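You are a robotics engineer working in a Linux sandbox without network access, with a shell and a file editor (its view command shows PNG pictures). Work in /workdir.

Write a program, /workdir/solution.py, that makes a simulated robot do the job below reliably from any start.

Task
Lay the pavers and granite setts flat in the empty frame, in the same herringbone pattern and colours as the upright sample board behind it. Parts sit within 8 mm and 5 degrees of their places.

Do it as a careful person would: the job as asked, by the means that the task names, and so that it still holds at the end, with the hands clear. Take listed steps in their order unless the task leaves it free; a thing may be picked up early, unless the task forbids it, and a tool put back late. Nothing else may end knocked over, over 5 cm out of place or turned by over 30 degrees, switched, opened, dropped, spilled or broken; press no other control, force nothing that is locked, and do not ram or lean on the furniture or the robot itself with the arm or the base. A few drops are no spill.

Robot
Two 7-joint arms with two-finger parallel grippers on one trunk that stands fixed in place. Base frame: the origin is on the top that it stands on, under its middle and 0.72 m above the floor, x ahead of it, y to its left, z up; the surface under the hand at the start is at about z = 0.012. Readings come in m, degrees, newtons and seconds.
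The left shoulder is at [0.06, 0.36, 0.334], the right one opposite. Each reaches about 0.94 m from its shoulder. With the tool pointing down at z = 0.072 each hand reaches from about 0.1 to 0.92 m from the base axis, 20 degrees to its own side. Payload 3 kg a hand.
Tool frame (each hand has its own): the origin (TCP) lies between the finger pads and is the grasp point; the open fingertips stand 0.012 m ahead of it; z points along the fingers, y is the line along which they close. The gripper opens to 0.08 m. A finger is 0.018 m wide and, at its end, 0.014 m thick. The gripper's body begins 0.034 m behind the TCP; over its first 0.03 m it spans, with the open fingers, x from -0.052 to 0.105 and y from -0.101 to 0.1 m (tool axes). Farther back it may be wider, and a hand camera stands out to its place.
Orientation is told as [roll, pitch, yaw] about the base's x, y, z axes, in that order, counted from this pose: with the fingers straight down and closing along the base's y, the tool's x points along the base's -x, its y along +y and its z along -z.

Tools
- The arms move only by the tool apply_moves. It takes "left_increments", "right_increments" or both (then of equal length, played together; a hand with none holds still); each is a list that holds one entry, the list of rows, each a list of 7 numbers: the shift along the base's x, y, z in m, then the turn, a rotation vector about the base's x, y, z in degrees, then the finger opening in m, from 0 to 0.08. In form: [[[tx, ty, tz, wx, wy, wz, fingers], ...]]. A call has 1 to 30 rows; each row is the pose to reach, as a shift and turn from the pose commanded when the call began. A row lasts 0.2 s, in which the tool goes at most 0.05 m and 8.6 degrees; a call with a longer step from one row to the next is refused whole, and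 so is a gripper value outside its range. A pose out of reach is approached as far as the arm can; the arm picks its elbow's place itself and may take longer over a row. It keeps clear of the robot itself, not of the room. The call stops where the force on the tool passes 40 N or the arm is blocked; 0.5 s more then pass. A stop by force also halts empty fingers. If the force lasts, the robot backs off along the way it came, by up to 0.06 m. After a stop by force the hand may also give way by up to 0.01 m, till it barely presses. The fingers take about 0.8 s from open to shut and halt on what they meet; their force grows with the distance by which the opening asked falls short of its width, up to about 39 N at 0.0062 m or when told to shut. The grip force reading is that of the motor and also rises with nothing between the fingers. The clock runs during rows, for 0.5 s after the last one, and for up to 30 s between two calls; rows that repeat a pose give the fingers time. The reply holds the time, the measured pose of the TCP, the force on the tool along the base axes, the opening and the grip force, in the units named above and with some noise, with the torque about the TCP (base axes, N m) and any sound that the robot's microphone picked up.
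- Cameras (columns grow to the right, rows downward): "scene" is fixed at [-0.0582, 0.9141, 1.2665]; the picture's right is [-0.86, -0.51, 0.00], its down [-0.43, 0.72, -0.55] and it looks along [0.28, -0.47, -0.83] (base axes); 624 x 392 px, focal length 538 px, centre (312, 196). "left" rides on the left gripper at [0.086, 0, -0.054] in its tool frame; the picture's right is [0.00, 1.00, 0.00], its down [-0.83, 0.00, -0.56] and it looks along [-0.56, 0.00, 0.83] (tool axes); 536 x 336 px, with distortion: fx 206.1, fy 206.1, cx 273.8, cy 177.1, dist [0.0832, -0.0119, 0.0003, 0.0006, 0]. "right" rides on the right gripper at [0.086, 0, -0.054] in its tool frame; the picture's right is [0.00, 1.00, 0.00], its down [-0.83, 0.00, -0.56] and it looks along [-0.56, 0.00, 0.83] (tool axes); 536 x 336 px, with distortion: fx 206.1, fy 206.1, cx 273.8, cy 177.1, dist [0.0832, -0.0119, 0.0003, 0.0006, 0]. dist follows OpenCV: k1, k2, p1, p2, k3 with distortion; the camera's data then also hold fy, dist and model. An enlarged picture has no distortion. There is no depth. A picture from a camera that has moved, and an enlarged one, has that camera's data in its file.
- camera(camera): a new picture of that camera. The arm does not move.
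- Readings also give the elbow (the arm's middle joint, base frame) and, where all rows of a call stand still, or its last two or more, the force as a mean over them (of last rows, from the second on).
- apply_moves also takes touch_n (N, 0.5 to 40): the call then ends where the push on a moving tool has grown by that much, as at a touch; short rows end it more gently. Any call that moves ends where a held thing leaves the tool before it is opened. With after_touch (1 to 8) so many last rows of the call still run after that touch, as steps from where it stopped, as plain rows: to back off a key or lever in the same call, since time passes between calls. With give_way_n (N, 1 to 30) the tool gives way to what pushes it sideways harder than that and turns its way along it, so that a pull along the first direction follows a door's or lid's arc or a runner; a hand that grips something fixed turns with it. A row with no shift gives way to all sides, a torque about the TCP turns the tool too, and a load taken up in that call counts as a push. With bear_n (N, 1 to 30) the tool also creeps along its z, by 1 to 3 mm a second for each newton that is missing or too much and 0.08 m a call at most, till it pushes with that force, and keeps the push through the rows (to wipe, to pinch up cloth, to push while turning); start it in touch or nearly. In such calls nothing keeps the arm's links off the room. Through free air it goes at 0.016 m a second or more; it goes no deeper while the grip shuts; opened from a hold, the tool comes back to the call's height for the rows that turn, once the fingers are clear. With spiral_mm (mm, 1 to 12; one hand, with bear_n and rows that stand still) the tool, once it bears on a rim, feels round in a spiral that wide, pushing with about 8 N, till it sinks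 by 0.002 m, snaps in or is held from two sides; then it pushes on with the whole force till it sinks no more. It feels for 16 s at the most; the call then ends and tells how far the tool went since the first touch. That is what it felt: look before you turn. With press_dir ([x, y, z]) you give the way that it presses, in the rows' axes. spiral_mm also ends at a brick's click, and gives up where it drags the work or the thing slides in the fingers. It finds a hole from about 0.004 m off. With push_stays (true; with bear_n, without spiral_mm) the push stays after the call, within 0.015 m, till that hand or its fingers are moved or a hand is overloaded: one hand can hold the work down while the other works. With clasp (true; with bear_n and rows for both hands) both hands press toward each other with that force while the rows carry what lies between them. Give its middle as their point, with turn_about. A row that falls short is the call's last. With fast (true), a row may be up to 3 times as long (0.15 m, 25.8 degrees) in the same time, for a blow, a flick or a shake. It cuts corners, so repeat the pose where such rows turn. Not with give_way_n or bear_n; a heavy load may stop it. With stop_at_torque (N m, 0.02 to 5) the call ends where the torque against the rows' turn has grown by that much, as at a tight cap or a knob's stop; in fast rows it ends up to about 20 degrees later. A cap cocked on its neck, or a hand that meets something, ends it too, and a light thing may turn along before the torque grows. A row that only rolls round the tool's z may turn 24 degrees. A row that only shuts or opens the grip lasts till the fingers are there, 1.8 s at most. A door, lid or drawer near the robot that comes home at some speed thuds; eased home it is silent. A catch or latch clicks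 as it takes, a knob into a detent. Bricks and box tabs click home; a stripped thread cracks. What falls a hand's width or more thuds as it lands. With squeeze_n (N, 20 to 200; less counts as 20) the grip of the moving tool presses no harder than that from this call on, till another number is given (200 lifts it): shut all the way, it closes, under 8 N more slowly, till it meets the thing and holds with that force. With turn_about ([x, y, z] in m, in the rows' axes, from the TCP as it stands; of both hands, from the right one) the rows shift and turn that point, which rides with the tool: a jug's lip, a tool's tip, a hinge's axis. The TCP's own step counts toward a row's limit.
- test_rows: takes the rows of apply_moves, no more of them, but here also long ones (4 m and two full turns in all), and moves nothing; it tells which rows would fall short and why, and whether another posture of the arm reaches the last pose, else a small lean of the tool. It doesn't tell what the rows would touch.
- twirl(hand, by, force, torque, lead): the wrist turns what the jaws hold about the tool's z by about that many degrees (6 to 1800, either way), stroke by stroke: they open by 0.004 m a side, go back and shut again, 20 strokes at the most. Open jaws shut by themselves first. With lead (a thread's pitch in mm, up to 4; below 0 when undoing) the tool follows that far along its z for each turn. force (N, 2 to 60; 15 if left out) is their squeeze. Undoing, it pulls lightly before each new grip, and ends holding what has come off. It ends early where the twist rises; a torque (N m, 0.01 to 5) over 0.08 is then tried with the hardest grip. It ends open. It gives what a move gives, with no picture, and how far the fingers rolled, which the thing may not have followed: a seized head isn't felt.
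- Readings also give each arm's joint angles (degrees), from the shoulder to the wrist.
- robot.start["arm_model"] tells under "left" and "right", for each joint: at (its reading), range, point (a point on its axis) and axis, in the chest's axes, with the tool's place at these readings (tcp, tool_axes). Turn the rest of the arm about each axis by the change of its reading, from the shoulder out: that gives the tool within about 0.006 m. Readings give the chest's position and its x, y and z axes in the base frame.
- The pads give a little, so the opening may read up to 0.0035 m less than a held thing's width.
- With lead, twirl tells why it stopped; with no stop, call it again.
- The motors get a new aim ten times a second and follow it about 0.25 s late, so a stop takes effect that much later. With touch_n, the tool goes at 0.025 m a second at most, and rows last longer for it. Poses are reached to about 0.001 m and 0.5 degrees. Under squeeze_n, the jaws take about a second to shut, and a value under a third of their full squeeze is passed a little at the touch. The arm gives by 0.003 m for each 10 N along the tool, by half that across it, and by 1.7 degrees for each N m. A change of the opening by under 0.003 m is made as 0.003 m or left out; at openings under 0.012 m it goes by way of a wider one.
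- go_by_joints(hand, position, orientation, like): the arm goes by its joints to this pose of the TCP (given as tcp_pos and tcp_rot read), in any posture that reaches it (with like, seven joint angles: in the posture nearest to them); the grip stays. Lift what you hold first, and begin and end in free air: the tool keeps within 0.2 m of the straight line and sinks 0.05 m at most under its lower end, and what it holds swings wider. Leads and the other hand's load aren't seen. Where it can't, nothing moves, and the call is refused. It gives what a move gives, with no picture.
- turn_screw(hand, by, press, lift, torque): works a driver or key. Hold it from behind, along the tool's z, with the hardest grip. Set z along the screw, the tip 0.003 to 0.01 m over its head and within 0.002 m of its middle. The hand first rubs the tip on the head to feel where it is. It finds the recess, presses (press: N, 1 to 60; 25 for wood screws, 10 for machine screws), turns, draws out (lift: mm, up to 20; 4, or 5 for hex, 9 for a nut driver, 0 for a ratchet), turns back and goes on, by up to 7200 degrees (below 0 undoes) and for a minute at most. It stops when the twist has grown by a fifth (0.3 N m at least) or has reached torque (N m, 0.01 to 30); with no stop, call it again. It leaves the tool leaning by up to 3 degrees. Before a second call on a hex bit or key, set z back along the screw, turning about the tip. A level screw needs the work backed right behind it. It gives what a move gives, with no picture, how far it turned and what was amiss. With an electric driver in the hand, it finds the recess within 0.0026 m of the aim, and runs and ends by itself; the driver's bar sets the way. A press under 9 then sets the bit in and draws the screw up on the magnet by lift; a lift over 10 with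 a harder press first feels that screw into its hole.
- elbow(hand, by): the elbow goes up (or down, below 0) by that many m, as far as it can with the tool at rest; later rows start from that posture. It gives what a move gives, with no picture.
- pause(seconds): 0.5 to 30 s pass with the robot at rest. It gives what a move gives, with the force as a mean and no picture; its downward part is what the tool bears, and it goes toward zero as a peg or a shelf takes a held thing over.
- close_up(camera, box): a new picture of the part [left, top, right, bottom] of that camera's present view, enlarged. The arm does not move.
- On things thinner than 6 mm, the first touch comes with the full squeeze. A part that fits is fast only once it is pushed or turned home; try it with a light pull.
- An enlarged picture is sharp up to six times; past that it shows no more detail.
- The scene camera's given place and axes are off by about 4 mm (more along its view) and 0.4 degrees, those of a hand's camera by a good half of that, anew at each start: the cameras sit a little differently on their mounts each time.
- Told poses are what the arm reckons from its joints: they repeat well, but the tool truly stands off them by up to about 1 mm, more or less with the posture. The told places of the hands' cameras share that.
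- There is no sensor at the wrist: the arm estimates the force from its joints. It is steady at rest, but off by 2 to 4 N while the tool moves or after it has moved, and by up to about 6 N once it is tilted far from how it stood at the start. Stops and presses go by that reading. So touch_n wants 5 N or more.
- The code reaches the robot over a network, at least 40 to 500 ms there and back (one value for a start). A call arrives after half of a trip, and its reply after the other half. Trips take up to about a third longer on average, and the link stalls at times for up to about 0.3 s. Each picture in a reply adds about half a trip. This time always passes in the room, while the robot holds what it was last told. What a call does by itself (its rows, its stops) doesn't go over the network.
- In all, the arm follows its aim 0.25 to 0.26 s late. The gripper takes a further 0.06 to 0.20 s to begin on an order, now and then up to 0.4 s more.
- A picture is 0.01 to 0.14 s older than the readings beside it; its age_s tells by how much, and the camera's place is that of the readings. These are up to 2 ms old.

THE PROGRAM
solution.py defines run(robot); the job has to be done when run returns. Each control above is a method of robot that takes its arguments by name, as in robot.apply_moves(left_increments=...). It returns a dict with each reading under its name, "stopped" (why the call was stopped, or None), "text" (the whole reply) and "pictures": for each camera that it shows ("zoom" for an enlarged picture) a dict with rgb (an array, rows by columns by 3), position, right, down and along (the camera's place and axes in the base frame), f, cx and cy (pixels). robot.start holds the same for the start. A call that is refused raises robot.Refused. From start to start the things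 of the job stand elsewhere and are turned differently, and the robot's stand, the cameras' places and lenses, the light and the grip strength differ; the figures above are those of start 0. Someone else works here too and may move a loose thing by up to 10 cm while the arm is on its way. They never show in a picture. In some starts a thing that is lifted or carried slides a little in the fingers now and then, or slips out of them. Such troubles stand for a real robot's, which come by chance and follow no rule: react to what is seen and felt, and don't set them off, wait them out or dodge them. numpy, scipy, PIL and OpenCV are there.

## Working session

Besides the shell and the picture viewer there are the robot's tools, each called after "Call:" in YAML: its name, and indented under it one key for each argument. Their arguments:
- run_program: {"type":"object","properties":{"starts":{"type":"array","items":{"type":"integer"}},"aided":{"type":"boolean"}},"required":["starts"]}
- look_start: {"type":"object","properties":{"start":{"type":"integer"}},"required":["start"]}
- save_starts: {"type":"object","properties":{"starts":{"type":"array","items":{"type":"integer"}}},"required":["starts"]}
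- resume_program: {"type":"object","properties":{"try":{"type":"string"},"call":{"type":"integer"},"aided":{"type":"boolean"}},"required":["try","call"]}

Start 0 reads:
clock: 0.0
left_tcp_pos: [0.3282, 0.4952, 0.2757]
left_tcp_rot: [0.0, 0.0, 0.0]
left_contact_force: [0.0, 0.0, 0.0]
left_wrist_torque: [0.0, 0.0, 0.0]
left_width: 0.08
left_finger_force: 0.0
left_joint angles: [5.1, -49.7, -33.0, 164.5, -27.8, 63.1, -4.3]
left_elbow: [-0.131, 0.422, 0.5911]
right_tcp_pos: [0.4805, 0.0642, 0.2537]
right_tcp_rot: [0.0, 0.0, 0.0]
right_contact_force: [0.0, 0.0, 0.0]
right_wrist_torque: [0.0, 0.0, 0.0]
right_width: 0.08
right_finger_force: 0.0
right_joint angles: [40.9, 13.1, 4.6, 113.5, -1.3, 53.4, 46.1]
right_elbow: [0.17, -0.2559, 0.623]
chest position: [-0.0001, -0.0002, 0.334]
chest axes: [[1.0, -0.0004, 0.0], [0.0004, 1.0, 0.0], [0.0, 0.0, 1.0]]
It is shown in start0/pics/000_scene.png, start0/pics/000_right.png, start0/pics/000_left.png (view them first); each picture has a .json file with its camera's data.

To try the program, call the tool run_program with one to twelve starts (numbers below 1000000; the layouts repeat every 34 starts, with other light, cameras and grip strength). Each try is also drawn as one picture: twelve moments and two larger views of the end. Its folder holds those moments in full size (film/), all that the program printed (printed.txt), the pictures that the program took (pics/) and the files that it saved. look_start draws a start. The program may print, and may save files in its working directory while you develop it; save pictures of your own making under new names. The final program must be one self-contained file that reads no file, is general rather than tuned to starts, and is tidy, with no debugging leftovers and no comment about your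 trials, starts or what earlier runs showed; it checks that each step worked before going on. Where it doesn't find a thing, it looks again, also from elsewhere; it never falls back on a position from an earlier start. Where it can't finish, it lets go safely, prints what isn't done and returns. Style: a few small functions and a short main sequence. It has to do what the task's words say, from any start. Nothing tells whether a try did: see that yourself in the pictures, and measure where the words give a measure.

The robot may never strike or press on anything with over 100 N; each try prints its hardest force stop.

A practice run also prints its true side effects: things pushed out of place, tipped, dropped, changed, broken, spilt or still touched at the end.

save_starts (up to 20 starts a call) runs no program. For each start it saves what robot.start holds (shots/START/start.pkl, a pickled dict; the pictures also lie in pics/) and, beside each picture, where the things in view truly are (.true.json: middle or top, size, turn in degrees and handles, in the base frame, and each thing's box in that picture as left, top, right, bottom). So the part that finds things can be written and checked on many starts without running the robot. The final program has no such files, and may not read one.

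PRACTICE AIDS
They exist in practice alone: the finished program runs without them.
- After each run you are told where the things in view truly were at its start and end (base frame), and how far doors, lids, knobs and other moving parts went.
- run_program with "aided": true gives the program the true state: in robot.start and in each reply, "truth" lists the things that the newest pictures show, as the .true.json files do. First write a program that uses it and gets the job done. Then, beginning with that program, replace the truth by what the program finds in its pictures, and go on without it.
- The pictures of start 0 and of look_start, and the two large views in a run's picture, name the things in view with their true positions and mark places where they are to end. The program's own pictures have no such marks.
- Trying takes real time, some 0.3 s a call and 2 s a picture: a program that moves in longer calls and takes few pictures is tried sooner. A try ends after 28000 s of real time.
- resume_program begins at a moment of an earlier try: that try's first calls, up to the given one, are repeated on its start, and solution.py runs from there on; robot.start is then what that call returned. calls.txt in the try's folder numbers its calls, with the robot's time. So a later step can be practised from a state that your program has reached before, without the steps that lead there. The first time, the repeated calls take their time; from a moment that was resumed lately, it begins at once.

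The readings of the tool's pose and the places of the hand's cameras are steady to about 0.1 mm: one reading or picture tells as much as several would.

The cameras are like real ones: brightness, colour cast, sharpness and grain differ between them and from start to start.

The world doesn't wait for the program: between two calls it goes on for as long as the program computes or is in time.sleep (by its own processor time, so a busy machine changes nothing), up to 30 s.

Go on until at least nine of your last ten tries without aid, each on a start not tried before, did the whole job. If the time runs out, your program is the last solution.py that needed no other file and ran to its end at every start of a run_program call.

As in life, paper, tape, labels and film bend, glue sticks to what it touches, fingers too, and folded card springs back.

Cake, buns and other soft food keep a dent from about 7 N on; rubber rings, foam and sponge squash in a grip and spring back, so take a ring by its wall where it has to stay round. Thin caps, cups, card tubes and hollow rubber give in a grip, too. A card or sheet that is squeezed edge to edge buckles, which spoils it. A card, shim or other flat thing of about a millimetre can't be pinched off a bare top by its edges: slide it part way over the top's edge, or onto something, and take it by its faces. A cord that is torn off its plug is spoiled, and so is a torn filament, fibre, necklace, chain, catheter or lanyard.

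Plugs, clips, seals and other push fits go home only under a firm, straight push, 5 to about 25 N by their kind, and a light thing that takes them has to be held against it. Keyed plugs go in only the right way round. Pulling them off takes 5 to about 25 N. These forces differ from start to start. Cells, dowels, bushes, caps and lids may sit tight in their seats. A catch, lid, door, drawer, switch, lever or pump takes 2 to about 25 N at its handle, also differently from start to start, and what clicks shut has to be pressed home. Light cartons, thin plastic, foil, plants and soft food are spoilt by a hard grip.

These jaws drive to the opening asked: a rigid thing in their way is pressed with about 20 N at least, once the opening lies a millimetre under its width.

```bash
cd /workdir; ls -laR . | head -50; cat start0/pics/*.json
```

```text
.:
total 16
drwxr-xr-x  4 agent agent 4096 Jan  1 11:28 .
drwxr-xr-x 22 root  root  4096 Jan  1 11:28 ..
drwxr-xr-x  2 agent agent 4096 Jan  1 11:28 pics
drwxr-xr-x  3 agent agent 4096 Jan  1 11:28 start0

./pics:
total 8
drwxr-xr-x 2 agent agent 4096 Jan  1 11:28 .
drwxr-xr-x 4 agent agent 4096 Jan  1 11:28 ..

./start0:
total 12
drwxr-xr-x 3 agent agent 4096 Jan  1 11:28 .
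drwxr-xr-x 4 agent agent 4096 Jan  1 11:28 ..
drwxr-xr-x 2 agent agent 4096 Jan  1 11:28 pics

./start0/pics:
total 932
drwxr-xr-x 2 agent agent   4096 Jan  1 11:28 .
drwxr-xr-x 3 agent agent   4096 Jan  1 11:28 ..
-rw-r--r-- 1 agent agent    268 Jan  1  1970 000_left.json
-rw-r--r-- 1 agent agent 245808 Jan  1  1970 000_left.png
-rw-r--r-- 1 agent agent    273 Jan  1  1970 000_right.json
-rw-r--r-- 1 agent agent 239996 Jan  1  1970 000_right.png
-rw-r--r-- 1 agent agent    199 Jan  1  1970 000_scene.json
-rw-r--r-- 1 agent agent 441146 Jan  1  1970 000_scene.png
{"position": [0.2419, 0.4944, 0.3303], "right": [0.0, 1.0, 0.0004], "down": [0.8264, -0.0003, 0.563], "along": [0.563, 0.0004, -0.8264], "f": 206.1, "cx": 273.8, "cy": 177.1, "fy": 206.1, "dist": [0.0832, -0.0119, 0.0003, 0.0006, 0], "model": "radial", "age_s": 0.108}{"position": [0.3953, 0.0643, 0.3087], "right": [-0.0007, 1.0, 0.0007], "down": [0.8266, 0.0002, 0.5628], "along": [0.5628, 0.0009, -0.8266], "f": 206.1, "cx": 273.8, "cy": 177.1, "fy": 206.1, "dist": [0.0832, -0.0119, 0.0003, 0.0006, 0], "model": "radial", "age_s": 0.091}{"position": [-0.0582, 0.9141, 1.2665], "right": [-0.858, -0.5136, 0.0], "down": [-0.4285, 0.7159, -0.5512], "along": [0.2831, -0.4729, -0.8344], "f": 538.5, "cx": 312.0, "cy": 196.0, "age_s": 0.088}
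```

View /workdir/start0/pics/000_scene.png

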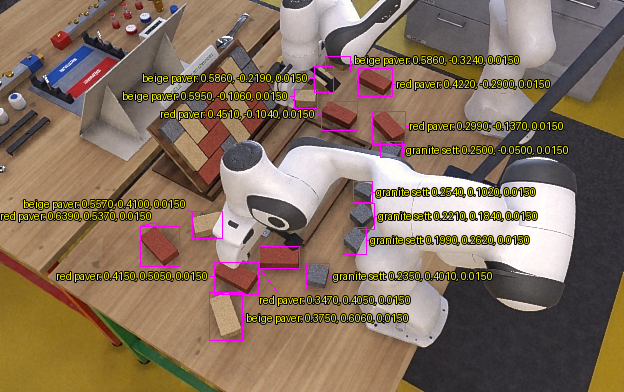

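View /workdir/start0/pics/000_right.png

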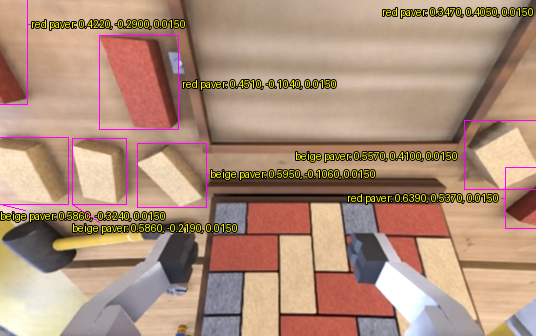

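View /workdir/start0/pics/000_left.png

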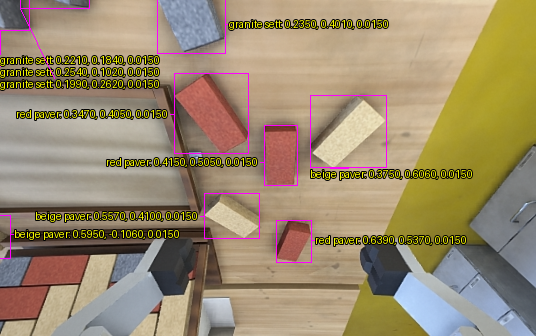

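Call:
save_starts:
  starts: [0,1,2,3,4,5,6,7,8,9,10,11,12,13,14,15,16,17,18,19]

```text
shots/0: start.pkl, pics/000_scene.true.json, pics/000_right.true.json, pics/000_left.true.json
shots/1: start.pkl, pics/000_scene.true.json, pics/000_right.true.json, pics/000_left.true.json
shots/2: start.pkl, pics/000_scene.true.json, pics/000_right.true.json, pics/000_left.true.json
shots/3: start.pkl, pics/000_scene.true.json, pics/000_right.true.json, pics/000_left.true.json
shots/4: start.pkl, pics/000_scene.true.json, pics/000_right.true.json, pics/000_left.true.json
shots/5: start.pkl, pics/000_scene.true.json, pics/000_right.true.json, pics/000_left.true.json
shots/6: start.pkl, pics/000_scene.true.json, pics/000_right.true.json, pics/000_left.true.json
shots/7: start.pkl, pics/000_scene.true.json, pics/000_right.true.json, pics/000_left.true.json
shots/8: start.pkl, pics/000_scene.true.json, pics/000_right.true.json, pics/000_left.true.json
shots/9: start.pkl, pics/000_scene.true.json, pics/000_right.true.json, pics/000_left.true.json
shots/10: start.pkl, pics/000_scene.true.json, pics/000_right.true.json, pics/000_left.true.json
shots/11: start.pkl, pics/000_scene.true.json, pics/000_right.true.json, pics/000_left.true.json
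shots/12: start.pkl, pics/000_scene.true.json, pics/000_right.true.json, pics/000_left.true.json
shots/13: start.pkl, pics/000_scene.true.json, pics/000_right.true.json, pics/000_left.true.json
shots/14: start.pkl, pics/000_scene.true.json, pics/000_right.true.json, pics/000_left.true.json
shots/15: start.pkl, pics/000_scene.true.json, pics/000_right.true.json, pics/000_left.true.json
shots/16: start.pkl, pics/000_scene.true.json, pics/000_right.true.json, pics/000_left.true.json
shots/17: start.pkl, pics/000_scene.true.json, pics/000_right.true.json, pics/000_left.true.json
shots/18: start.pkl, pics/000_scene.true.json, pics/000_right.true.json, pics/000_left.true.json
shots/19: start.pkl, pics/000_scene.true.json, pics/000_right.true.json, pics/000_left.true.json
```

Call:
look_start:
  start: 1

```text
clock: 0.0
left_tcp_pos: [0.5347, 0.3559, 0.2622]
left_tcp_rot: [0.0, 0.0, 0.0]
left_contact_force: [0.0, 0.0, 0.0]
left_wrist_torque: [0.0, 0.0, 0.0]
left_width: 0.0801
left_finger_force: 0.0
left_joint angles: [0.4, -7.2, 0.1, 138.0, 0.0, 49.2, 0.5]
left_elbow: [0.1019, 0.3601, 0.6579]
right_tcp_pos: [0.5423, -0.1012, 0.2454]
right_tcp_rot: [0.0, 0.0, 0.0]
right_contact_force: [0.0, 0.0, 0.0]
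right_wrist_torque: [0.0, 0.0, 0.0]
right_width: 0.0801
right_finger_force: 0.1
right_joint angles: [23.2, 5.8, 5.1, 124.9, -0.7, 49.3, 28.7]
right_elbow: [0.1619, -0.3081, 0.6398]
chest position: [-0.0001, 0.0, 0.334]
chest axes: [[1.0, 0.0, 0.0], [0.0, 1.0, 0.0], [0.0, 0.0, 1.0]]
pictures: runs/002_start1/pics/000_scene.png, runs/002_start1/pics/000_right.png, runs/002_start1/pics/000_left.png
```

```bash
cd /workdir; ls -R shots/0 runs; cat shots/0/pics/000_scene.true.json; echo; cat shots/0/pics/000_right.true.json; python3 -c "
import pickle
d=pickle.load(open('shots/0/start.pkl','rb'))
for k,v in d.items():
    if k=='pictures':
        for c,p in v.items(): print(c,{a:(b.shape if a=='rgb' else b) for a,b in p.items()})
    else: print(k,v)
"; nproc; free -g; python3 -V; pip list 2>/dev/null
```

```text
runs:
002_start1

runs/002_start1:
pics

runs/002_start1/pics:
000_left.json
000_left.png
000_right.json
000_right.png
000_scene.json
000_scene.png

shots/0:
pics
start.pkl

shots/0/pics:
000_left.json
000_left.png
000_left.true.json
000_right.json
000_right.png
000_right.true.json
000_scene.json
000_scene.png
000_scene.true.json
{"time_s": 0.0, "things": [{"name": "granite sett", "centre": [0.221, 0.184, 0.015], "size": [0.05, 0.05, 0.03], "yaw": 72.0, "tilt": 0, "foot_top_z": [0.0, 0.03], "box": [349, 203, 374, 229]}, {"name": "beige paver", "centre": [0.586, -0.324, 0.015], "size": [0.102, 0.05, 0.03], "yaw": -10.0, "tilt": 0, "foot_top_z": [0.0, 0.03], "box": [325, 56, 350, 71]}, {"name": "beige paver", "centre": [0.595, -0.106, 0.015], "size": [0.102, 0.05, 0.03], "yaw": 25.0, "tilt": 0, "foot_top_z": [0.0, 0.03], "box": [294, 89, 317, 108]}, {"name": "granite sett", "centre": [0.254, 0.102, 0.015], "size": [0.05, 0.05, 0.03], "yaw": -92.0, "tilt": 0, "foot_top_z":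 [0.0, 0.03], "box": [353, 181, 372, 202]}, {"name": "red paver", "centre": [0.415, 0.505, 0.015], "size": [0.102, 0.05, 0.03], "yaw": 1.0, "tilt": 0, "foot_top_z": [0.0, 0.03], "box": [214, 262, 258, 294]}, {"name": "red paver", "centre": [0.639, 0.537, 0.015], "size": [0.102, 0.05, 0.03], "yaw": -15.0, "tilt": 0, "foot_top_z": [0.0, 0.03], "box": [140, 226, 179, 266]}, {"name": "red paver", "centre": [0.347, 0.405, 0.015], "size": [0.102, 0.05, 0.03], "yaw": 30.0, "tilt": 0, "foot_top_z": [0.0, 0.03], "box": [259, 246, 299, 268]}, {"name": "red paver", "centre": [0.451, -0.104, 0.015], "size": [0.102, 0.05, 0.03], "yaw": -2.0, "tilt": 0, "foot_top_z": [0.0, 0.03], "box": [321, 101, 357, 130]}, {"name": "granite sett", "centre": [0.199, 0.262, 0.015], "size": [0.05, 0.05, 0.03], "yaw": -104.0, "tilt": 0, "foot_top_z": [0.0, 0.03], "box": [343, 227, 366, 254]}, {"name": "beige paver", "centre": [0.375, 0.606, 0.015], "size": [0.102, 0.05, 0.03], "yaw": -37.0, "tilt": 0, "foot_top_z": [0.0, 0.03], "box": [209, 292, 242, 340]}, {"name": "beige paver", "centre": [0.557, 0.41, 0.015], "size": [0.102, 0.05, 0.03], "yaw": 47.0, "tilt": 0, "foot_top_z": [0.0, 0.03], "box": [192, 211, 222, 238]}, {"name": "beige paver", "centre": [0.586, -0.219, 0.015], "size": [0.102, 0.05, 0.03], "yaw": -18.0, "tilt": 0, "foot_top_z": [0.0, 0.03], "box": [314, 66, 333, 92]}, {"name": "granite sett", "centre": [0.235, 0.401, 0.015], "size": [0.05, 0.05, 0.03], "yaw": -74.0, "tilt": 0, "foot_top_z": [0.0, 0.03], "box": [306, 263, 329, 289]}, {"name": "red paver", "centre": [0.422, -0.29, 0.015], "size": [0.102, 0.05, 0.03], "yaw": -7.0, "tilt": 0, "foot_top_z": [0.0, 0.03], "box": [358, 68, 392, 96]}, {"name": "red paver", "centre": [0.299, -0.137, 0.015], "size": [0.102, 0.05, 0.03], "yaw": -26.0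, "tilt": 0, "foot_top_z": [0.0, 0.03], "box": [372, 111, 405, 144]}, {"name": "granite sett", "centre": [0.25, -0.05, 0.015], "size": [0.05, 0.05, 0.03], "yaw": -90.0, "tilt": 0, "foot_top_z": [0.0, 0.03], "box": [380, 141, 402, 157]}]}
{"time_s": 0.0, "things": [{"name": "granite sett", "centre": [0.221, 0.184, 0.015], "size": [0.05, 0.05, 0.03], "yaw": 72.0, "tilt": 0, "foot_top_z": [0.0, 0.03]}, {"name": "beige paver", "centre": [0.586, -0.324, 0.015], "size": [0.102, 0.05, 0.03], "yaw": -10.0, "tilt": 0, "foot_top_z": [0.0, 0.03], "box": [-18, 137, 68, 204]}, {"name": "beige paver", "centre": [0.595, -0.106, 0.015], "size": [0.102, 0.05, 0.03], "yaw": 25.0, "tilt": 0, "foot_top_z": [0.0, 0.03], "box": [137, 143, 206, 207]}, {"name": "granite sett", "centre": [0.254, 0.102, 0.015], "size": [0.05, 0.05, 0.03], "yaw": -92.0, "tilt": 0, "foot_top_z": [0.0, 0.03]}, {"name": "red paver", "centre": [0.415, 0.505, 0.015], "size": [0.102, 0.05, 0.03], "yaw": 1.0, "tilt": 0, "foot_top_z": [0.0, 0.03]}, {"name": "red paver", "centre": [0.639, 0.537, 0.015], "size": [0.102, 0.05, 0.03], "yaw": -15.0, "tilt": 0, "foot_top_z": [0.0, 0.03], "box": [505, 167, 579, 228]}, {"name": "red paver", "centre": [0.347, 0.405, 0.015], "size": [0.102, 0.05, 0.03], "yaw": 30.0, "tilt": 0, "foot_top_z": [0.0, 0.03], "box": [576, -10, 584, 32]}, {"name": "red paver", "centre": [0.451, -0.104, 0.015], "size": [0.102, 0.05, 0.03], "yaw": -2.0, "tilt": 0, "foot_top_z": [0.0, 0.03], "box": [99, 35, 178, 129]}, {"name": "granite sett", "centre": [0.199, 0.262, 0.015], "size": [0.05, 0.05, 0.03], "yaw": -104.0, "tilt": 0, "foot_top_z": [0.0, 0.03]}, {"name": "beige paver", "centre": [0.375, 0.606, 0.015], "size": [0.102, 0.05, 0.03], "yaw": -37.0, "tilt": 0, "foot_top_z": [0.0, 0.03]}, {"name": "beige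 paver", "centre": [0.557, 0.41, 0.015], "size": [0.102, 0.05, 0.03], "yaw": 47.0, "tilt": 0, "foot_top_z": [0.0, 0.03], "box": [464, 120, 540, 189]}, {"name": "beige paver", "centre": [0.586, -0.219, 0.015], "size": [0.102, 0.05, 0.03], "yaw": -18.0, "tilt": 0, "foot_top_z": [0.0, 0.03], "box": [72, 138, 126, 204]}, {"name": "granite sett", "centre": [0.235, 0.401, 0.015], "size": [0.05, 0.05, 0.03], "yaw": -74.0, "tilt": 0, "foot_top_z": [0.0, 0.03]}, {"name": "red paver", "centre": [0.422, -0.29, 0.015], "size": [0.102, 0.05, 0.03], "yaw": -7.0, "tilt": 0, "foot_top_z": [0.0, 0.03], "box": [-35, -1, 27, 104]}, {"name": "red paver", "centre": [0.299, -0.137, 0.015], "size": [0.102, 0.05, 0.03], "yaw": -26.0, "tilt": 0, "foot_top_z": [0.0, 0.03]}, {"name": "granite sett", "centre": [0.25, -0.05, 0.015], "size": [0.05, 0.05, 0.03], "yaw": -90.0, "tilt": 0, "foot_top_z": [0.0, 0.03]}]}stopped None
text clock: 0.0
left_tcp_pos: [0.3282, 0.4952, 0.2757]
left_tcp_rot: [0.0, 0.0, 0.0]
left_contact_force: [0.0, 0.0, 0.0]
left_wrist_torque: [0.0, 0.0, 0.0]
left_width: 0.08
left_finger_force: 0.0
left_joint angles: [5.1, -49.7, -33.0, 164.5, -27.8, 63.1, -4.3]
left_elbow: [-0.131, 0.422, 0.5911]
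right_tcp_pos: [0.4805, 0.0642, 0.2537]
right_tcp_rot: [0.0, 0.0, 0.0]
right_contact_force: [0.0, 0.0, 0.0]
right_wrist_torque: [0.0, 0.0, 0.0]
right_width: 0.08
right_finger_force: 0.0
right_joint angles: [40.9, 13.1, 4.6, 113.5, -1.3, 53.4, 46.1]
right_elbow: [0.17, -0.2559, 0.623]
chest position: [-0.0001, -0.0002, 0.334]
chest axes: [[1.0, -0.0004, 0.0], [0.0004, 1.0, 0.0], [0.0, 0.0, 1.0]]
clock 0.0
left_tcp_pos [0.3282, 0.4952, 0.2757]
left_tcp_rot [0.0, 0.0, 0.0]
left_contact_force [0.0, 0.0, 0.0]
left_wrist_torque [0.0, 0.0, 0.0]
left_width 0.08
left_finger_force 0.0
left_joint angles [5.1, -49.7, -33.0, 164.5, -27.8, 63.1, -4.3]
left_elbow [-0.131, 0.422, 0.5911]
right_tcp_pos [0.4805, 0.0642, 0.2537]
right_tcp_rot [0.0, 0.0, 0.0]
right_contact_force [0.0, 0.0, 0.0]
right_wrist_torque [0.0, 0.0, 0.0]
right_width 0.08
right_finger_force 0.0
right_joint angles [40.9, 13.1, 4.6, 113.5, -1.3, 53.4, 46.1]
right_elbow [0.17, -0.2559, 0.623]
chest position [-0.0001, -0.0002, 0.334]
chest axes [[1.0, -0.0004, 0.0], [0.0004, 1.0, 0.0], [0.0, 0.0, 1.0]]
scene {'position': array([-0.0582,  0.9141,  1.2665]), 'right': array([-0.858 , -0.5136,  0.    ]), 'down': array([-0.4285,  0.7159, -0.5512]), 'along': array([ 0.2831, -0.4729, -0.8344]), 'f': 538.5, 'cx': 312.0, 'cy': 196.0, 'age_s': 0.088, 'rgb': (392, 624, 3)}
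right {'position': array([0.3953, 0.0643, 0.3087]), 'right': array([-7.e-04,  1.e+00,  7.e-04]), 'down': array([8.266e-01, 2.000e-04, 5.628e-01]), 'along': array([ 0.5628,  0.0009, -0.8266]), 'f': 206.1, 'cx': 273.8, 'cy': 177.1, 'fy': 206.1, 'dist': array([ 0.0832, -0.0119,  0.0003,  0.0006,  0.    ]), 'model': 'radial', 'age_s': 0.091, 'rgb': (336, 536, 3)}
left {'position': array([0.2419, 0.4944, 0.3303]), 'right': array([0.e+00, 1.e+00, 4.e-04]), 'down': array([ 8.264e-01, -3.000e-04,  5.630e-01]), 'along': array([ 5.630e-01,  4.000e-04, -8.264e-01]), 'f': 206.1, 'cx': 273.8, 'cy': 177.1, 'fy': 206.1, 'dist': array([ 0.0832, -0.0119,  0.0003,  0.0006,  0.    ]), 'model': 'radial', 'age_s': 0.108, 'rgb': (336, 536, 3)}
arm_model {'left': {'at': [5.12, -49.71, -33.02, 164.49, -27.78, 63.08, -4.29], 'range': [[-164.0, 164.0], [-99.0, 99.0], [-164.0, 164.0], [6.0, 174.0], [-164.0, 164.0], [-33.0, 179.0], [-209.0, 119.0]], 'point': [[0.06, 0.36, 0.0], [0.06, 0.36, 0.0], [-0.1801, 0.3815, 0.2044], [-0.1315, 0.4223, 0.2571], [0.2401, 0.4887, 0.1487], [0.2401, 0.4887, 0.1487], [0.3279, 0.4952, 0.0417]], 'axis': [[0.0, 0.0, -1.0], [0.0892, 0.996, 0.0], [0.7598, -0.068, -0.6466], [-0.2762, 0.8666, -0.4156], [-0.8895, -0.0666, 0.4521], [-0.0747, 0.9972, 0.0001], [-0.0008, -0.0001, 1.0]], 'slides': [False, False, False, False, False, False, False], 'tcp': [0.328, 0.4953, -0.0583], 'tool_axes': [[-1.0, 0.0002, -0.0008], [0.0002, 1.0, 0.0001], [0.0008, 0.0001, -1.0]]}, 'right': {'at': [40.88, 13.11, 4.62, 113.47, -1.32, 53.44, 46.13], 'range': [[-164.0, 164.0], [-99.0, 99.0], [-164.0, 164.0], [6.0, 174.0], [-164.0, 164.0], [-33.0, 179.0], [-209.0, 119.0]], 'point': [[0.06, -0.36, 0.0], [0.06, -0.36, 0.0], [0.1142, -0.3131, 0.3078], [0.1704, -0.2556, 0.2891], [0.4195, 0.001, 0.1268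], [0.4195, 0.001, 0.1268], [0.4805, 0.0645, 0.0199]], 'axis': [[0.0, 0.0, 1.0], [-0.6545, 0.7561, 0.0], [0.1715, 0.1485, 0.9739], [-0.7116, 0.7023, 0.0183], [0.5566, 0.5795, -0.5953], [-0.7213, 0.6926, -0.0002], [0.0006, 0.0002, -1.0]], 'slides': [False, False, False, False, False, False, False], 'tcp': [0.4806, 0.0645, -0.0801], 'tool_axes': [[-1.0, -0.0006, -0.0006], [-0.0006, 1.0, 0.0002], [0.0006, 0.0002, -1.0]]}}
2
               total        used        free      shared  buff/cache   available
Mem:               3           0           3           0           0           3
Swap:              0           0           0
Python 3.13.15
```

View /workdir/runs/002_start1/pics/000_scene.png

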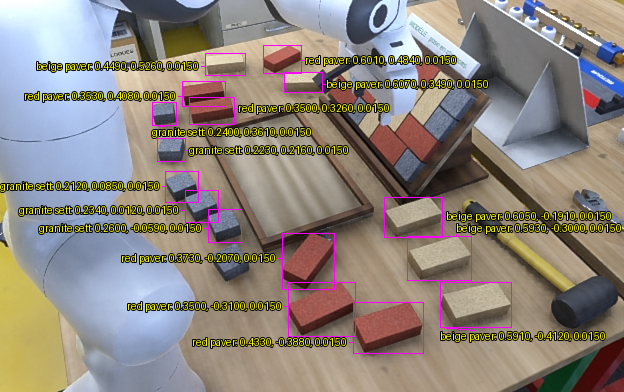

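```bash
cd /workdir; mkdir -p tmp; cat > tmp/mont.py <<'E'
import pickle,numpy as np,cv2,json,collections
def m(starts,cam,name,cols=3):
    ims=[]
    for s in starts:
        d=pickle.load(open(f'shots/{s}/start.pkl','rb'))
        im=d['pictures'][cam]['rgb'][:,:,::-1].copy()
        cv2.putText(im,str(s),(5,20),0,0.7,(0,255,255),2)
        ims.append(im)
    rows=[np.hstack(ims[i:i+cols]) for i in range(0,len(ims),cols)]
    cv2.imwrite(name,np.vstack(rows))
m(range(9),'scene','tmp/m1.png')
m(range(9,18),'scene','tmp/m2.png')
for s in range(20):
    d=pickle.load(open(f'shots/{s}/start.pkl','rb'))
    th={}
    for c in ['scene','left','right']:
        for t in json.load(open(f'shots/{s}/pics/000_{c}.true.json'))['things']:
            th[(t['name'],tuple(t['centre']))]=t
    print(s,dict(collections.Counter(k[0] for k in th)),set(tuple(t['size']) for t in th.values()),set(t['centre'][2] for t in th.values()))
    P=np.array([t['centre'] for t in th.values()])
    print('   ',P.min(0),P.max(0),d['left_tcp_pos'],d['right_tcp_pos'],d['pictures']['scene']['position'],d['pictures']['scene']['f'],d['pictures']['left']['f'],d['pictures']['left']['rgb'].shape,d['chest position'])
E
python3 tmp/mont.py
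```

```text
0 {'granite sett': 5, 'beige paver': 5, 'red paver': 6} {(0.05, 0.05, 0.03), (0.102, 0.05, 0.03)} {0.015}
    [ 0.199 -0.324  0.015] [0.639 0.606 0.015] [0.3282, 0.4952, 0.2757] [0.4805, 0.0642, 0.2537] [-0.0582  0.9141  1.2665] 538.5 206.1 (336, 536, 3) [-0.0001, -0.0002, 0.334]
1 {'granite sett': 5, 'beige paver': 5, 'red paver': 6} {(0.05, 0.05, 0.03), (0.102, 0.05, 0.03)} {0.015}
    [ 0.212 -0.412  0.015] [0.607 0.526 0.015] [0.5347, 0.3559, 0.2622] [0.5423, -0.1012, 0.2454] [ 0.1215 -0.785   0.7823] 538.5 206.1 (336, 536, 3) [-0.0001, 0.0, 0.334]
2 {'granite sett': 5, 'beige paver': 5, 'red paver': 6} {(0.05, 0.05, 0.03), (0.102, 0.05, 0.03)} {0.015}
    [ 0.226 -0.313  0.015] [0.623 0.6   0.015] [0.4468, 0.5014, 0.3334] [0.6421, 0.0321, 0.2971] [-0.0312  0.0843  1.1686] 527.8 206.1 (336, 536, 3) [-0.0001, 0.0002, 0.3339]
3 {'granite sett': 5, 'beige paver': 5, 'red paver': 6} {(0.05, 0.05, 0.03), (0.102, 0.05, 0.03)} {0.015}
    [ 0.21  -0.423  0.015] [0.634 0.53  0.015] [0.5024, 0.4193, 0.257] [0.563, -0.1315, 0.272] [0.0857 0.0606 1.2172] 517.9 206.1 (336, 536, 3) [0.0, -0.0001, 0.3339]
4 {'granite sett': 5, 'beige paver': 5, 'red paver': 6} {(0.05, 0.05, 0.03), (0.102, 0.05, 0.03)} {0.015}
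    [ 0.232 -0.33   0.015] [0.575 0.604 0.015] [0.3766, 0.5311, 0.2784] [0.5581, 0.0416, 0.3424] [-0.1349  1.0099  0.4606] 538.5 206.1 (336, 536, 3) [0.0, 0.0, 0.3339]
5 {'granite sett': 5, 'beige paver': 5, 'red paver': 6} {(0.05, 0.05, 0.03), (0.102, 0.05, 0.03)} {0.015}
    [ 0.148 -0.48   0.015] [0.6   0.469 0.015] [0.4832, 0.213, 0.3135] [0.5972, -0.203, 0.3015] [ 0.1187 -0.8426  0.7723] 423.5 206.1 (336, 536, 3) [-0.0001, 0.0, 0.3338]
6 {'granite sett': 5, 'beige paver': 5, 'red paver': 6} {(0.05, 0.05, 0.03), (0.102, 0.05, 0.03)} {0.015}
    [ 0.213 -0.518  0.015] [0.633 0.435 0.015] [0.6546, 0.2102, 0.309] [0.5064, -0.1935, 0.3068] [ 0.0919 -0.8154  0.8269] 430.0 206.1 (336, 536, 3) [-0.0001, -0.0001, 0.3341]
7 {'granite sett': 5, 'beige paver': 5, 'red paver': 6} {(0.05, 0.05, 0.03), (0.102, 0.05, 0.03)} {0.015}
    [ 0.168 -0.423  0.015] [0.611 0.51  0.015] [0.5329, 0.3362, 0.2796] [0.5826, -0.1008, 0.3198] [ 0.0705 -0.0161  1.2445] 505.0 206.1 (336, 536, 3) [-0.0001, 0.0001, 0.3343]
8 {'granite sett': 5, 'beige paver': 5, 'red paver': 6} {(0.05, 0.05, 0.03), (0.102, 0.05, 0.03)} {0.015}
    [ 0.208 -0.333  0.015] [0.644 0.624 0.015] [0.4529, 0.5282, 0.3529] [0.5513, 0.0122, 0.3035] [0.0723 1.1403 0.4977] 538.5 206.1 (336, 536, 3) [-0.0001, 0.0001, 0.334]
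9 {'granite sett': 5, 'beige paver': 5, 'red paver': 6} {(0.05, 0.05, 0.03), (0.102, 0.05, 0.03)} {0.015}
    [ 0.17  -0.419  0.015] [0.677 0.507 0.015] [0.5053, 0.3702, 0.3259] [0.5733, -0.0822, 0.2605] [-0.0236  1.0098  0.4687] 480.1 206.1 (336, 536, 3) [-0.0, -0.0001, 0.3342]
10 {'granite sett': 5, 'beige paver': 5, 'red paver': 6} {(0.05, 0.05, 0.03), (0.102, 0.05, 0.03)} {0.015}
    [ 0.225 -0.423  0.015] [0.565 0.498 0.015] [0.5309, 0.4393, 0.3262] [0.6429, -0.1427, 0.347] [0.0582 0.0789 1.2255] 525.2 206.1 (336, 536, 3) [0.0001, 0.0, 0.334]
11 {'granite sett': 5, 'beige paver': 5, 'red paver': 6} {(0.05, 0.05, 0.03), (0.102, 0.05, 0.03)} {0.015}
    [ 0.182 -0.414  0.015] [0.625 0.491 0.015] [0.4888, 0.2903, 0.3203] [0.5183, -0.0813, 0.3148] [-0.024   0.1013  1.1477] 538.5 206.1 (336, 536, 3) [-0.0001, 0.0, 0.3341]
12 {'granite sett': 5, 'beige paver': 5, 'red paver': 6} {(0.05, 0.05, 0.03), (0.102, 0.05, 0.03)} {0.015}
    [ 0.21  -0.4    0.015] [0.643 0.502 0.015] [0.5075, 0.4139, 0.2892] [0.5398, -0.0624, 0.2785] [-0.0507  0.0804  1.2015] 538.5 206.1 (336, 536, 3) [-0.0, -0.0, 0.334]
13 {'granite sett': 5, 'beige paver': 5, 'red paver': 6} {(0.05, 0.05, 0.03), (0.102, 0.05, 0.03)} {0.015}
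    [ 0.18  -0.409  0.015] [0.658 0.507 0.015] [0.4883, 0.3629, 0.2585] [0.6201, -0.1288, 0.2905] [-0.1115  0.0109  1.1847] 538.5 206.1 (336, 536, 3) [0.0, -0.0, 0.3339]
14 {'granite sett': 5, 'beige paver': 5, 'red paver': 6} {(0.05, 0.05, 0.03), (0.102, 0.05, 0.03)} {0.015}
    [ 0.214 -0.418  0.015] [0.643 0.514 0.015] [0.5222, 0.4575, 0.2724] [0.5844, -0.1227, 0.2508] [0.0055 0.078  1.18  ] 538.5 206.1 (336, 536, 3) [-0.0001, -0.0, 0.3339]
15 {'granite sett': 5, 'beige paver': 5, 'red paver': 6} {(0.05, 0.05, 0.03), (0.102, 0.05, 0.03)} {0.015}
    [ 0.179 -0.329  0.015] [0.654 0.586 0.015] [0.4264, 0.5477, 0.2932] [0.5326, 0.1066, 0.3431] [0.0941 1.0744 0.5897] 538.5 206.1 (336, 536, 3) [0.0001, 0.0002, 0.334]
16 {'granite sett': 5, 'beige paver': 5, 'red paver': 6} {(0.05, 0.05, 0.03), (0.102, 0.05, 0.03)} {0.015}
    [ 0.171 -0.392  0.015] [0.673 0.521 0.015] [0.4954, 0.4177, 0.3416] [0.6572, -0.1557, 0.2948] [0.0599 0.0333 1.1463] 428.9 206.1 (336, 536, 3) [0.0, 0.0, 0.334]
17 {'granite sett': 5, 'beige paver': 5, 'red paver': 6} {(0.05, 0.05, 0.03), (0.102, 0.05, 0.03)} {0.015}
    [ 0.134 -0.358  0.015] [0.636 0.566 0.015] [0.4128, 0.4678, 0.3533] [0.5148, 0.0021, 0.3189] [0.0465 0.2678 1.1706] 498.1 206.1 (336, 536, 3) [0.0002, 0.0, 0.334]
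18 {'granite sett': 5, 'beige paver': 5, 'red paver': 6} {(0.05, 0.05, 0.03), (0.102, 0.05, 0.03)} {0.015}
    [ 0.178 -0.337  0.015] [0.602 0.575 0.015] [0.4038, 0.5368, 0.2641] [0.6113, 0.0063, 0.3476] [0.0012 0.0062 1.1474] 449.7 206.1 (336, 536, 3) [0.0, -0.0, 0.3341]
19 {'granite sett': 5, 'beige paver': 5, 'red paver': 6} {(0.05, 0.05, 0.03), (0.102, 0.05, 0.03)} {0.015}
    [ 0.153 -0.526  0.015] [0.662 0.412 0.015] [0.5339, 0.2018, 0.3052] [0.622, -0.278, 0.3405] [0.102  0.0337 1.2425] 493.5 206.1 (336, 536, 3) [-0.0, -0.0, 0.334]
```

View /workdir/tmp/m1.png

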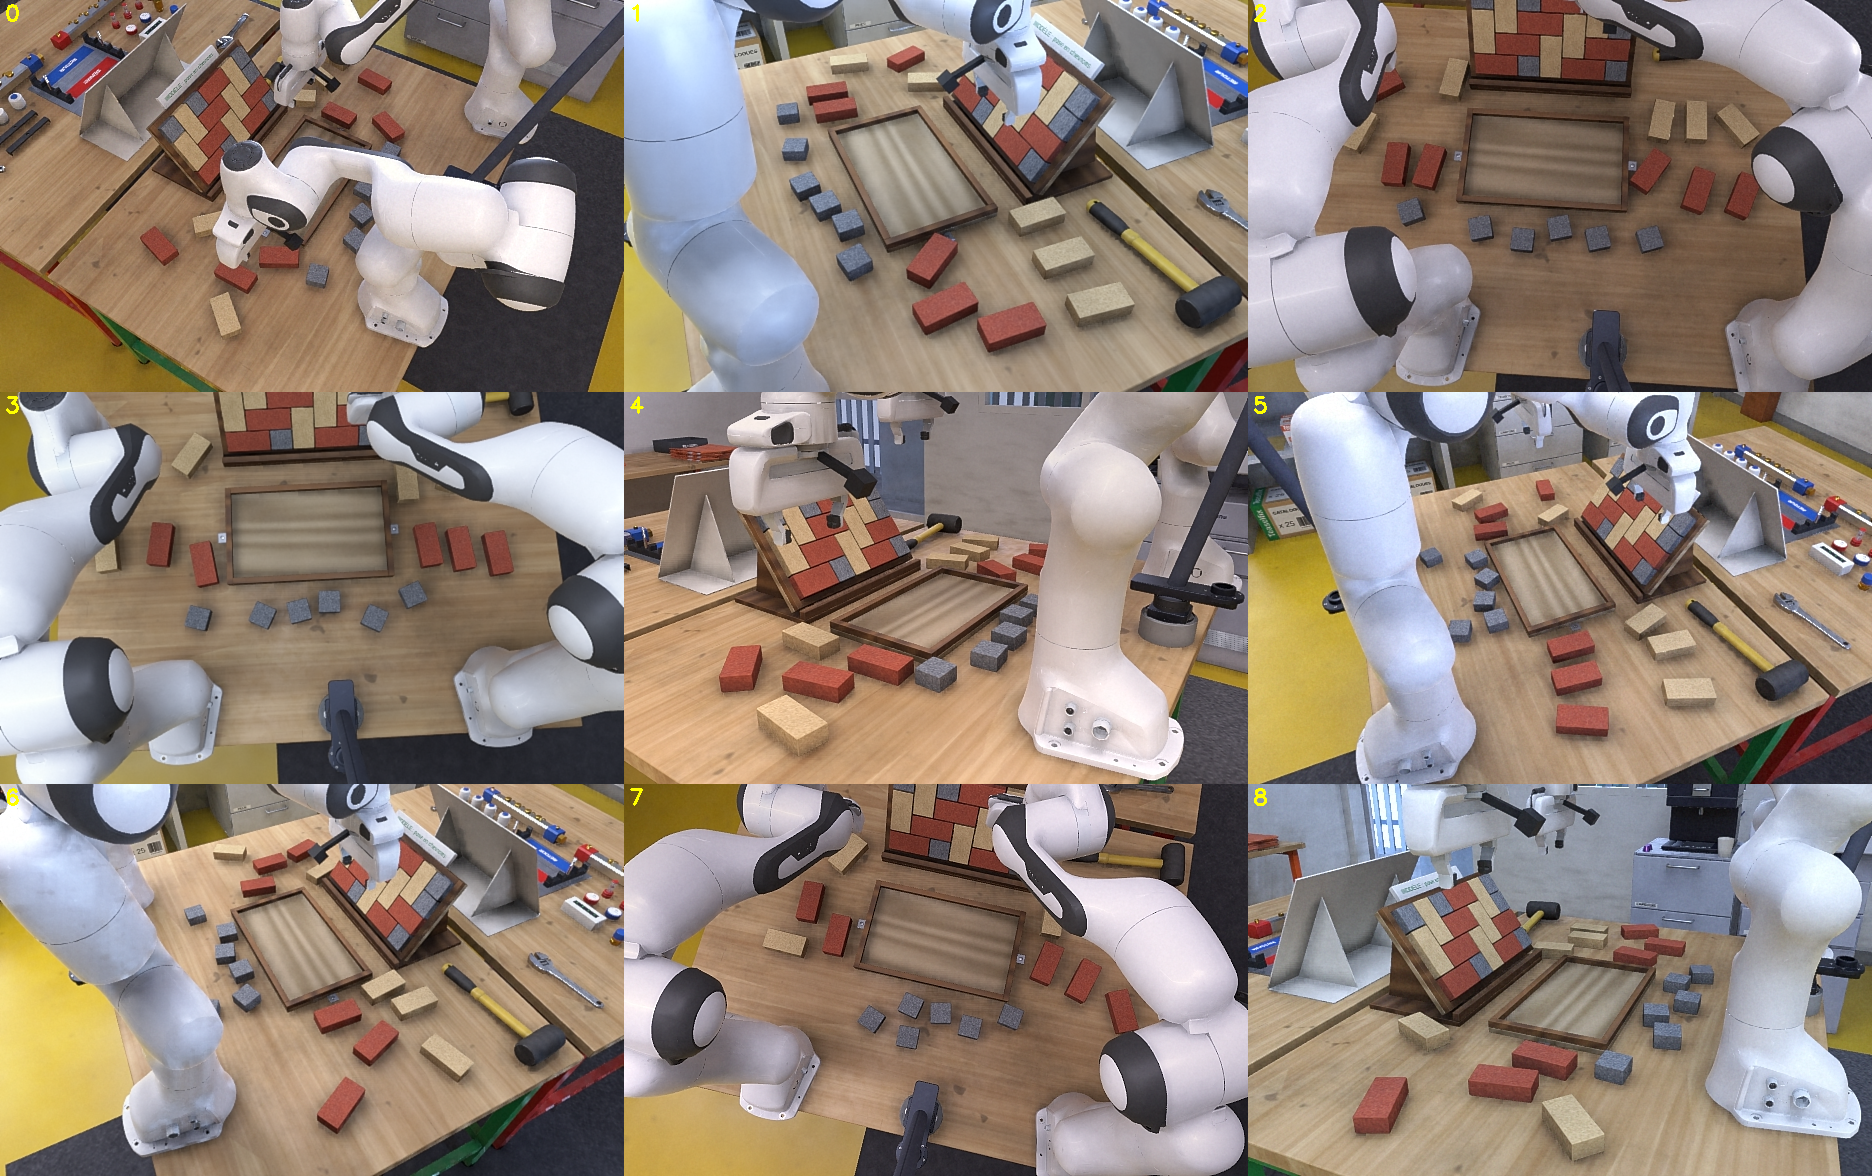

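View /workdir/tmp/m2.png

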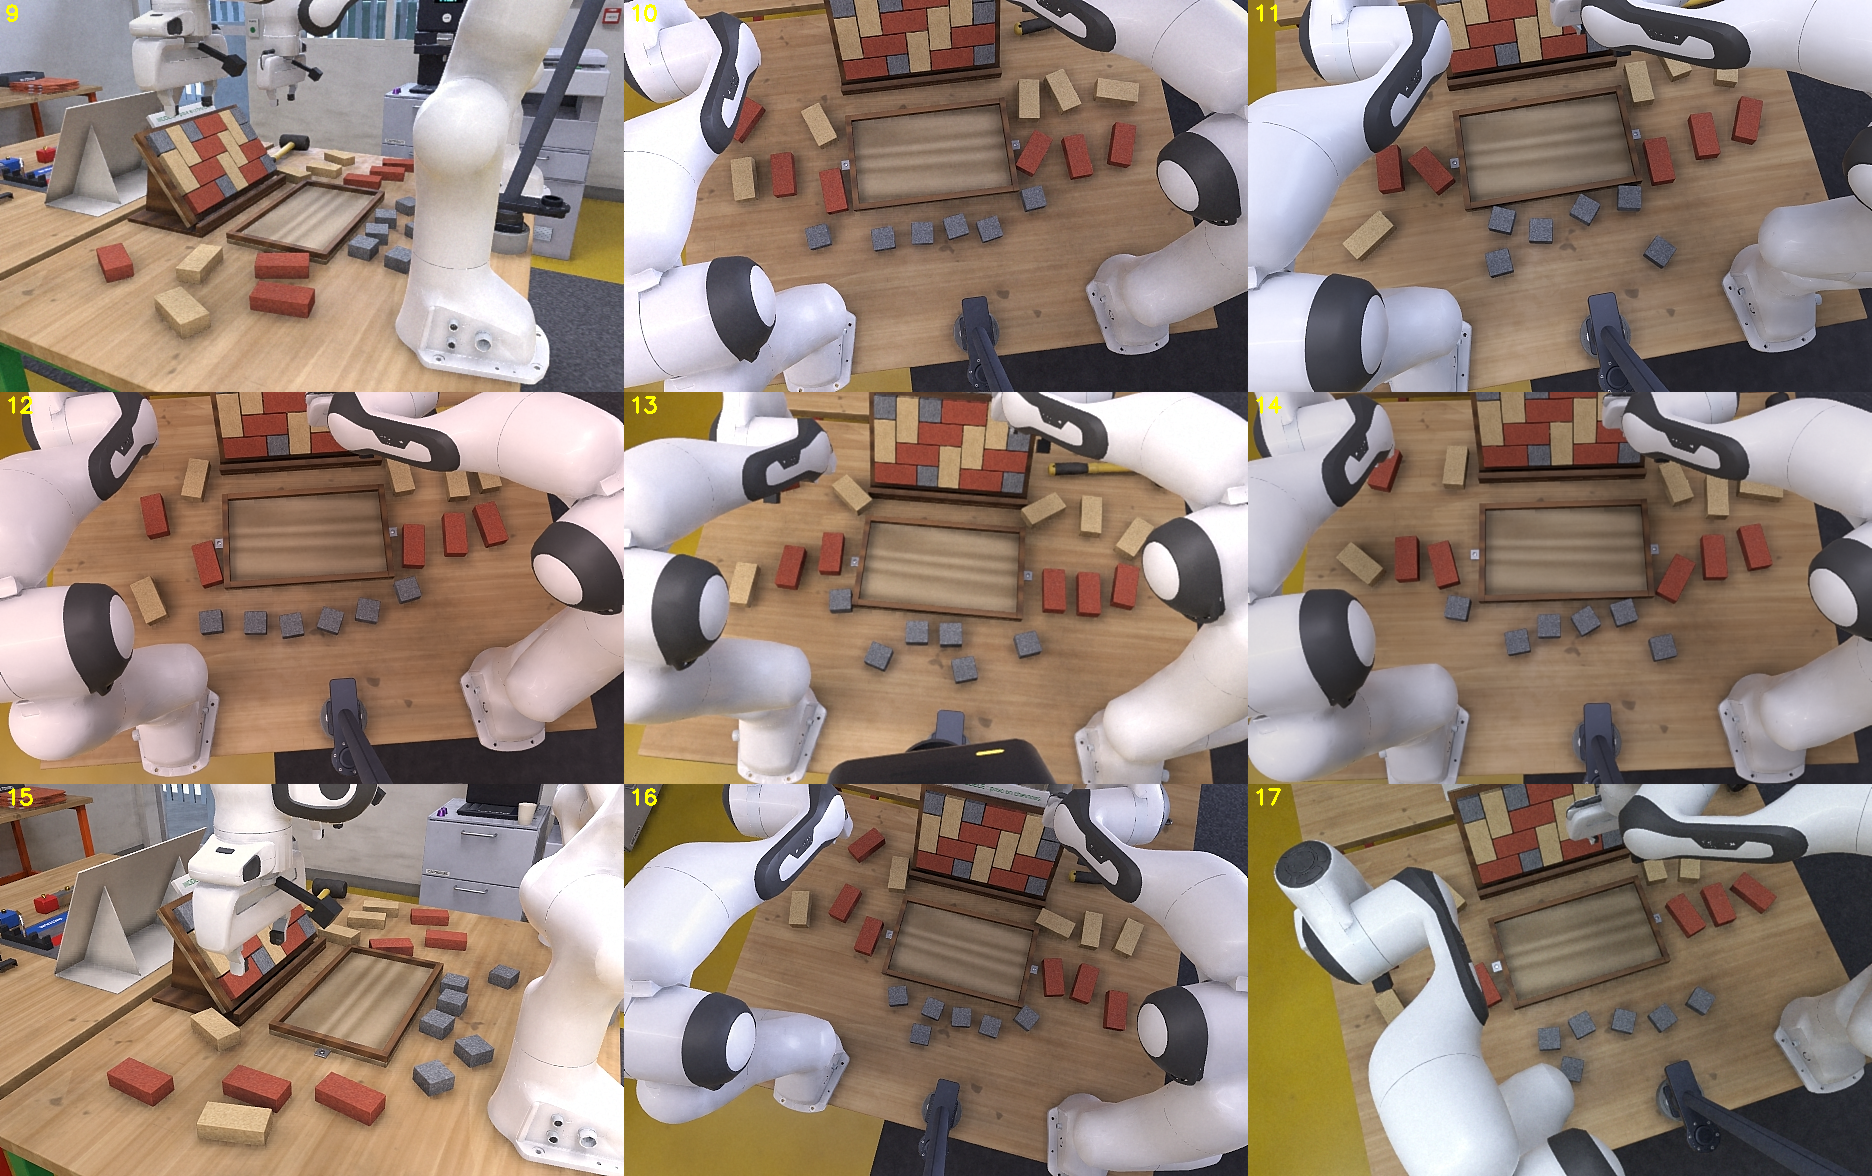

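```bash
cd /workdir; cat > tmp/mont.py <<'E'
import pickle,numpy as np,cv2,json,collections
def m(starts,cam,name,cols=3):
    ims=[]
    for s in starts:
        d=pickle.load(open(f'shots/{s}/start.pkl','rb'))
        im=d['pictures'][cam]['rgb'][::-1,::-1,::-1].copy()
        cv2.putText(im,str(s),(5,20),0,0.7,(0,255,255),2)
        ims.append(im)
    rows=[np.hstack(ims[i:i+cols]) for i in range(0,len(ims),cols)]
    cv2.imwrite(name,np.vstack(rows))
m([0,2,4,8,15,17,18,12,11],'right','tmp/m1.png')
d=pickle.load(open(f'shots/16/start.pkl','rb'))
im=d['pictures']['scene']['rgb'][0:270,220:470,::-1]
cv2.imwrite('tmp/m2.png',cv2.resize(im,None,fx=4,fy=4,interpolation=cv2.INTER_CUBIC))
E
python3 tmp/mont.py
```

```text
(no output)
```

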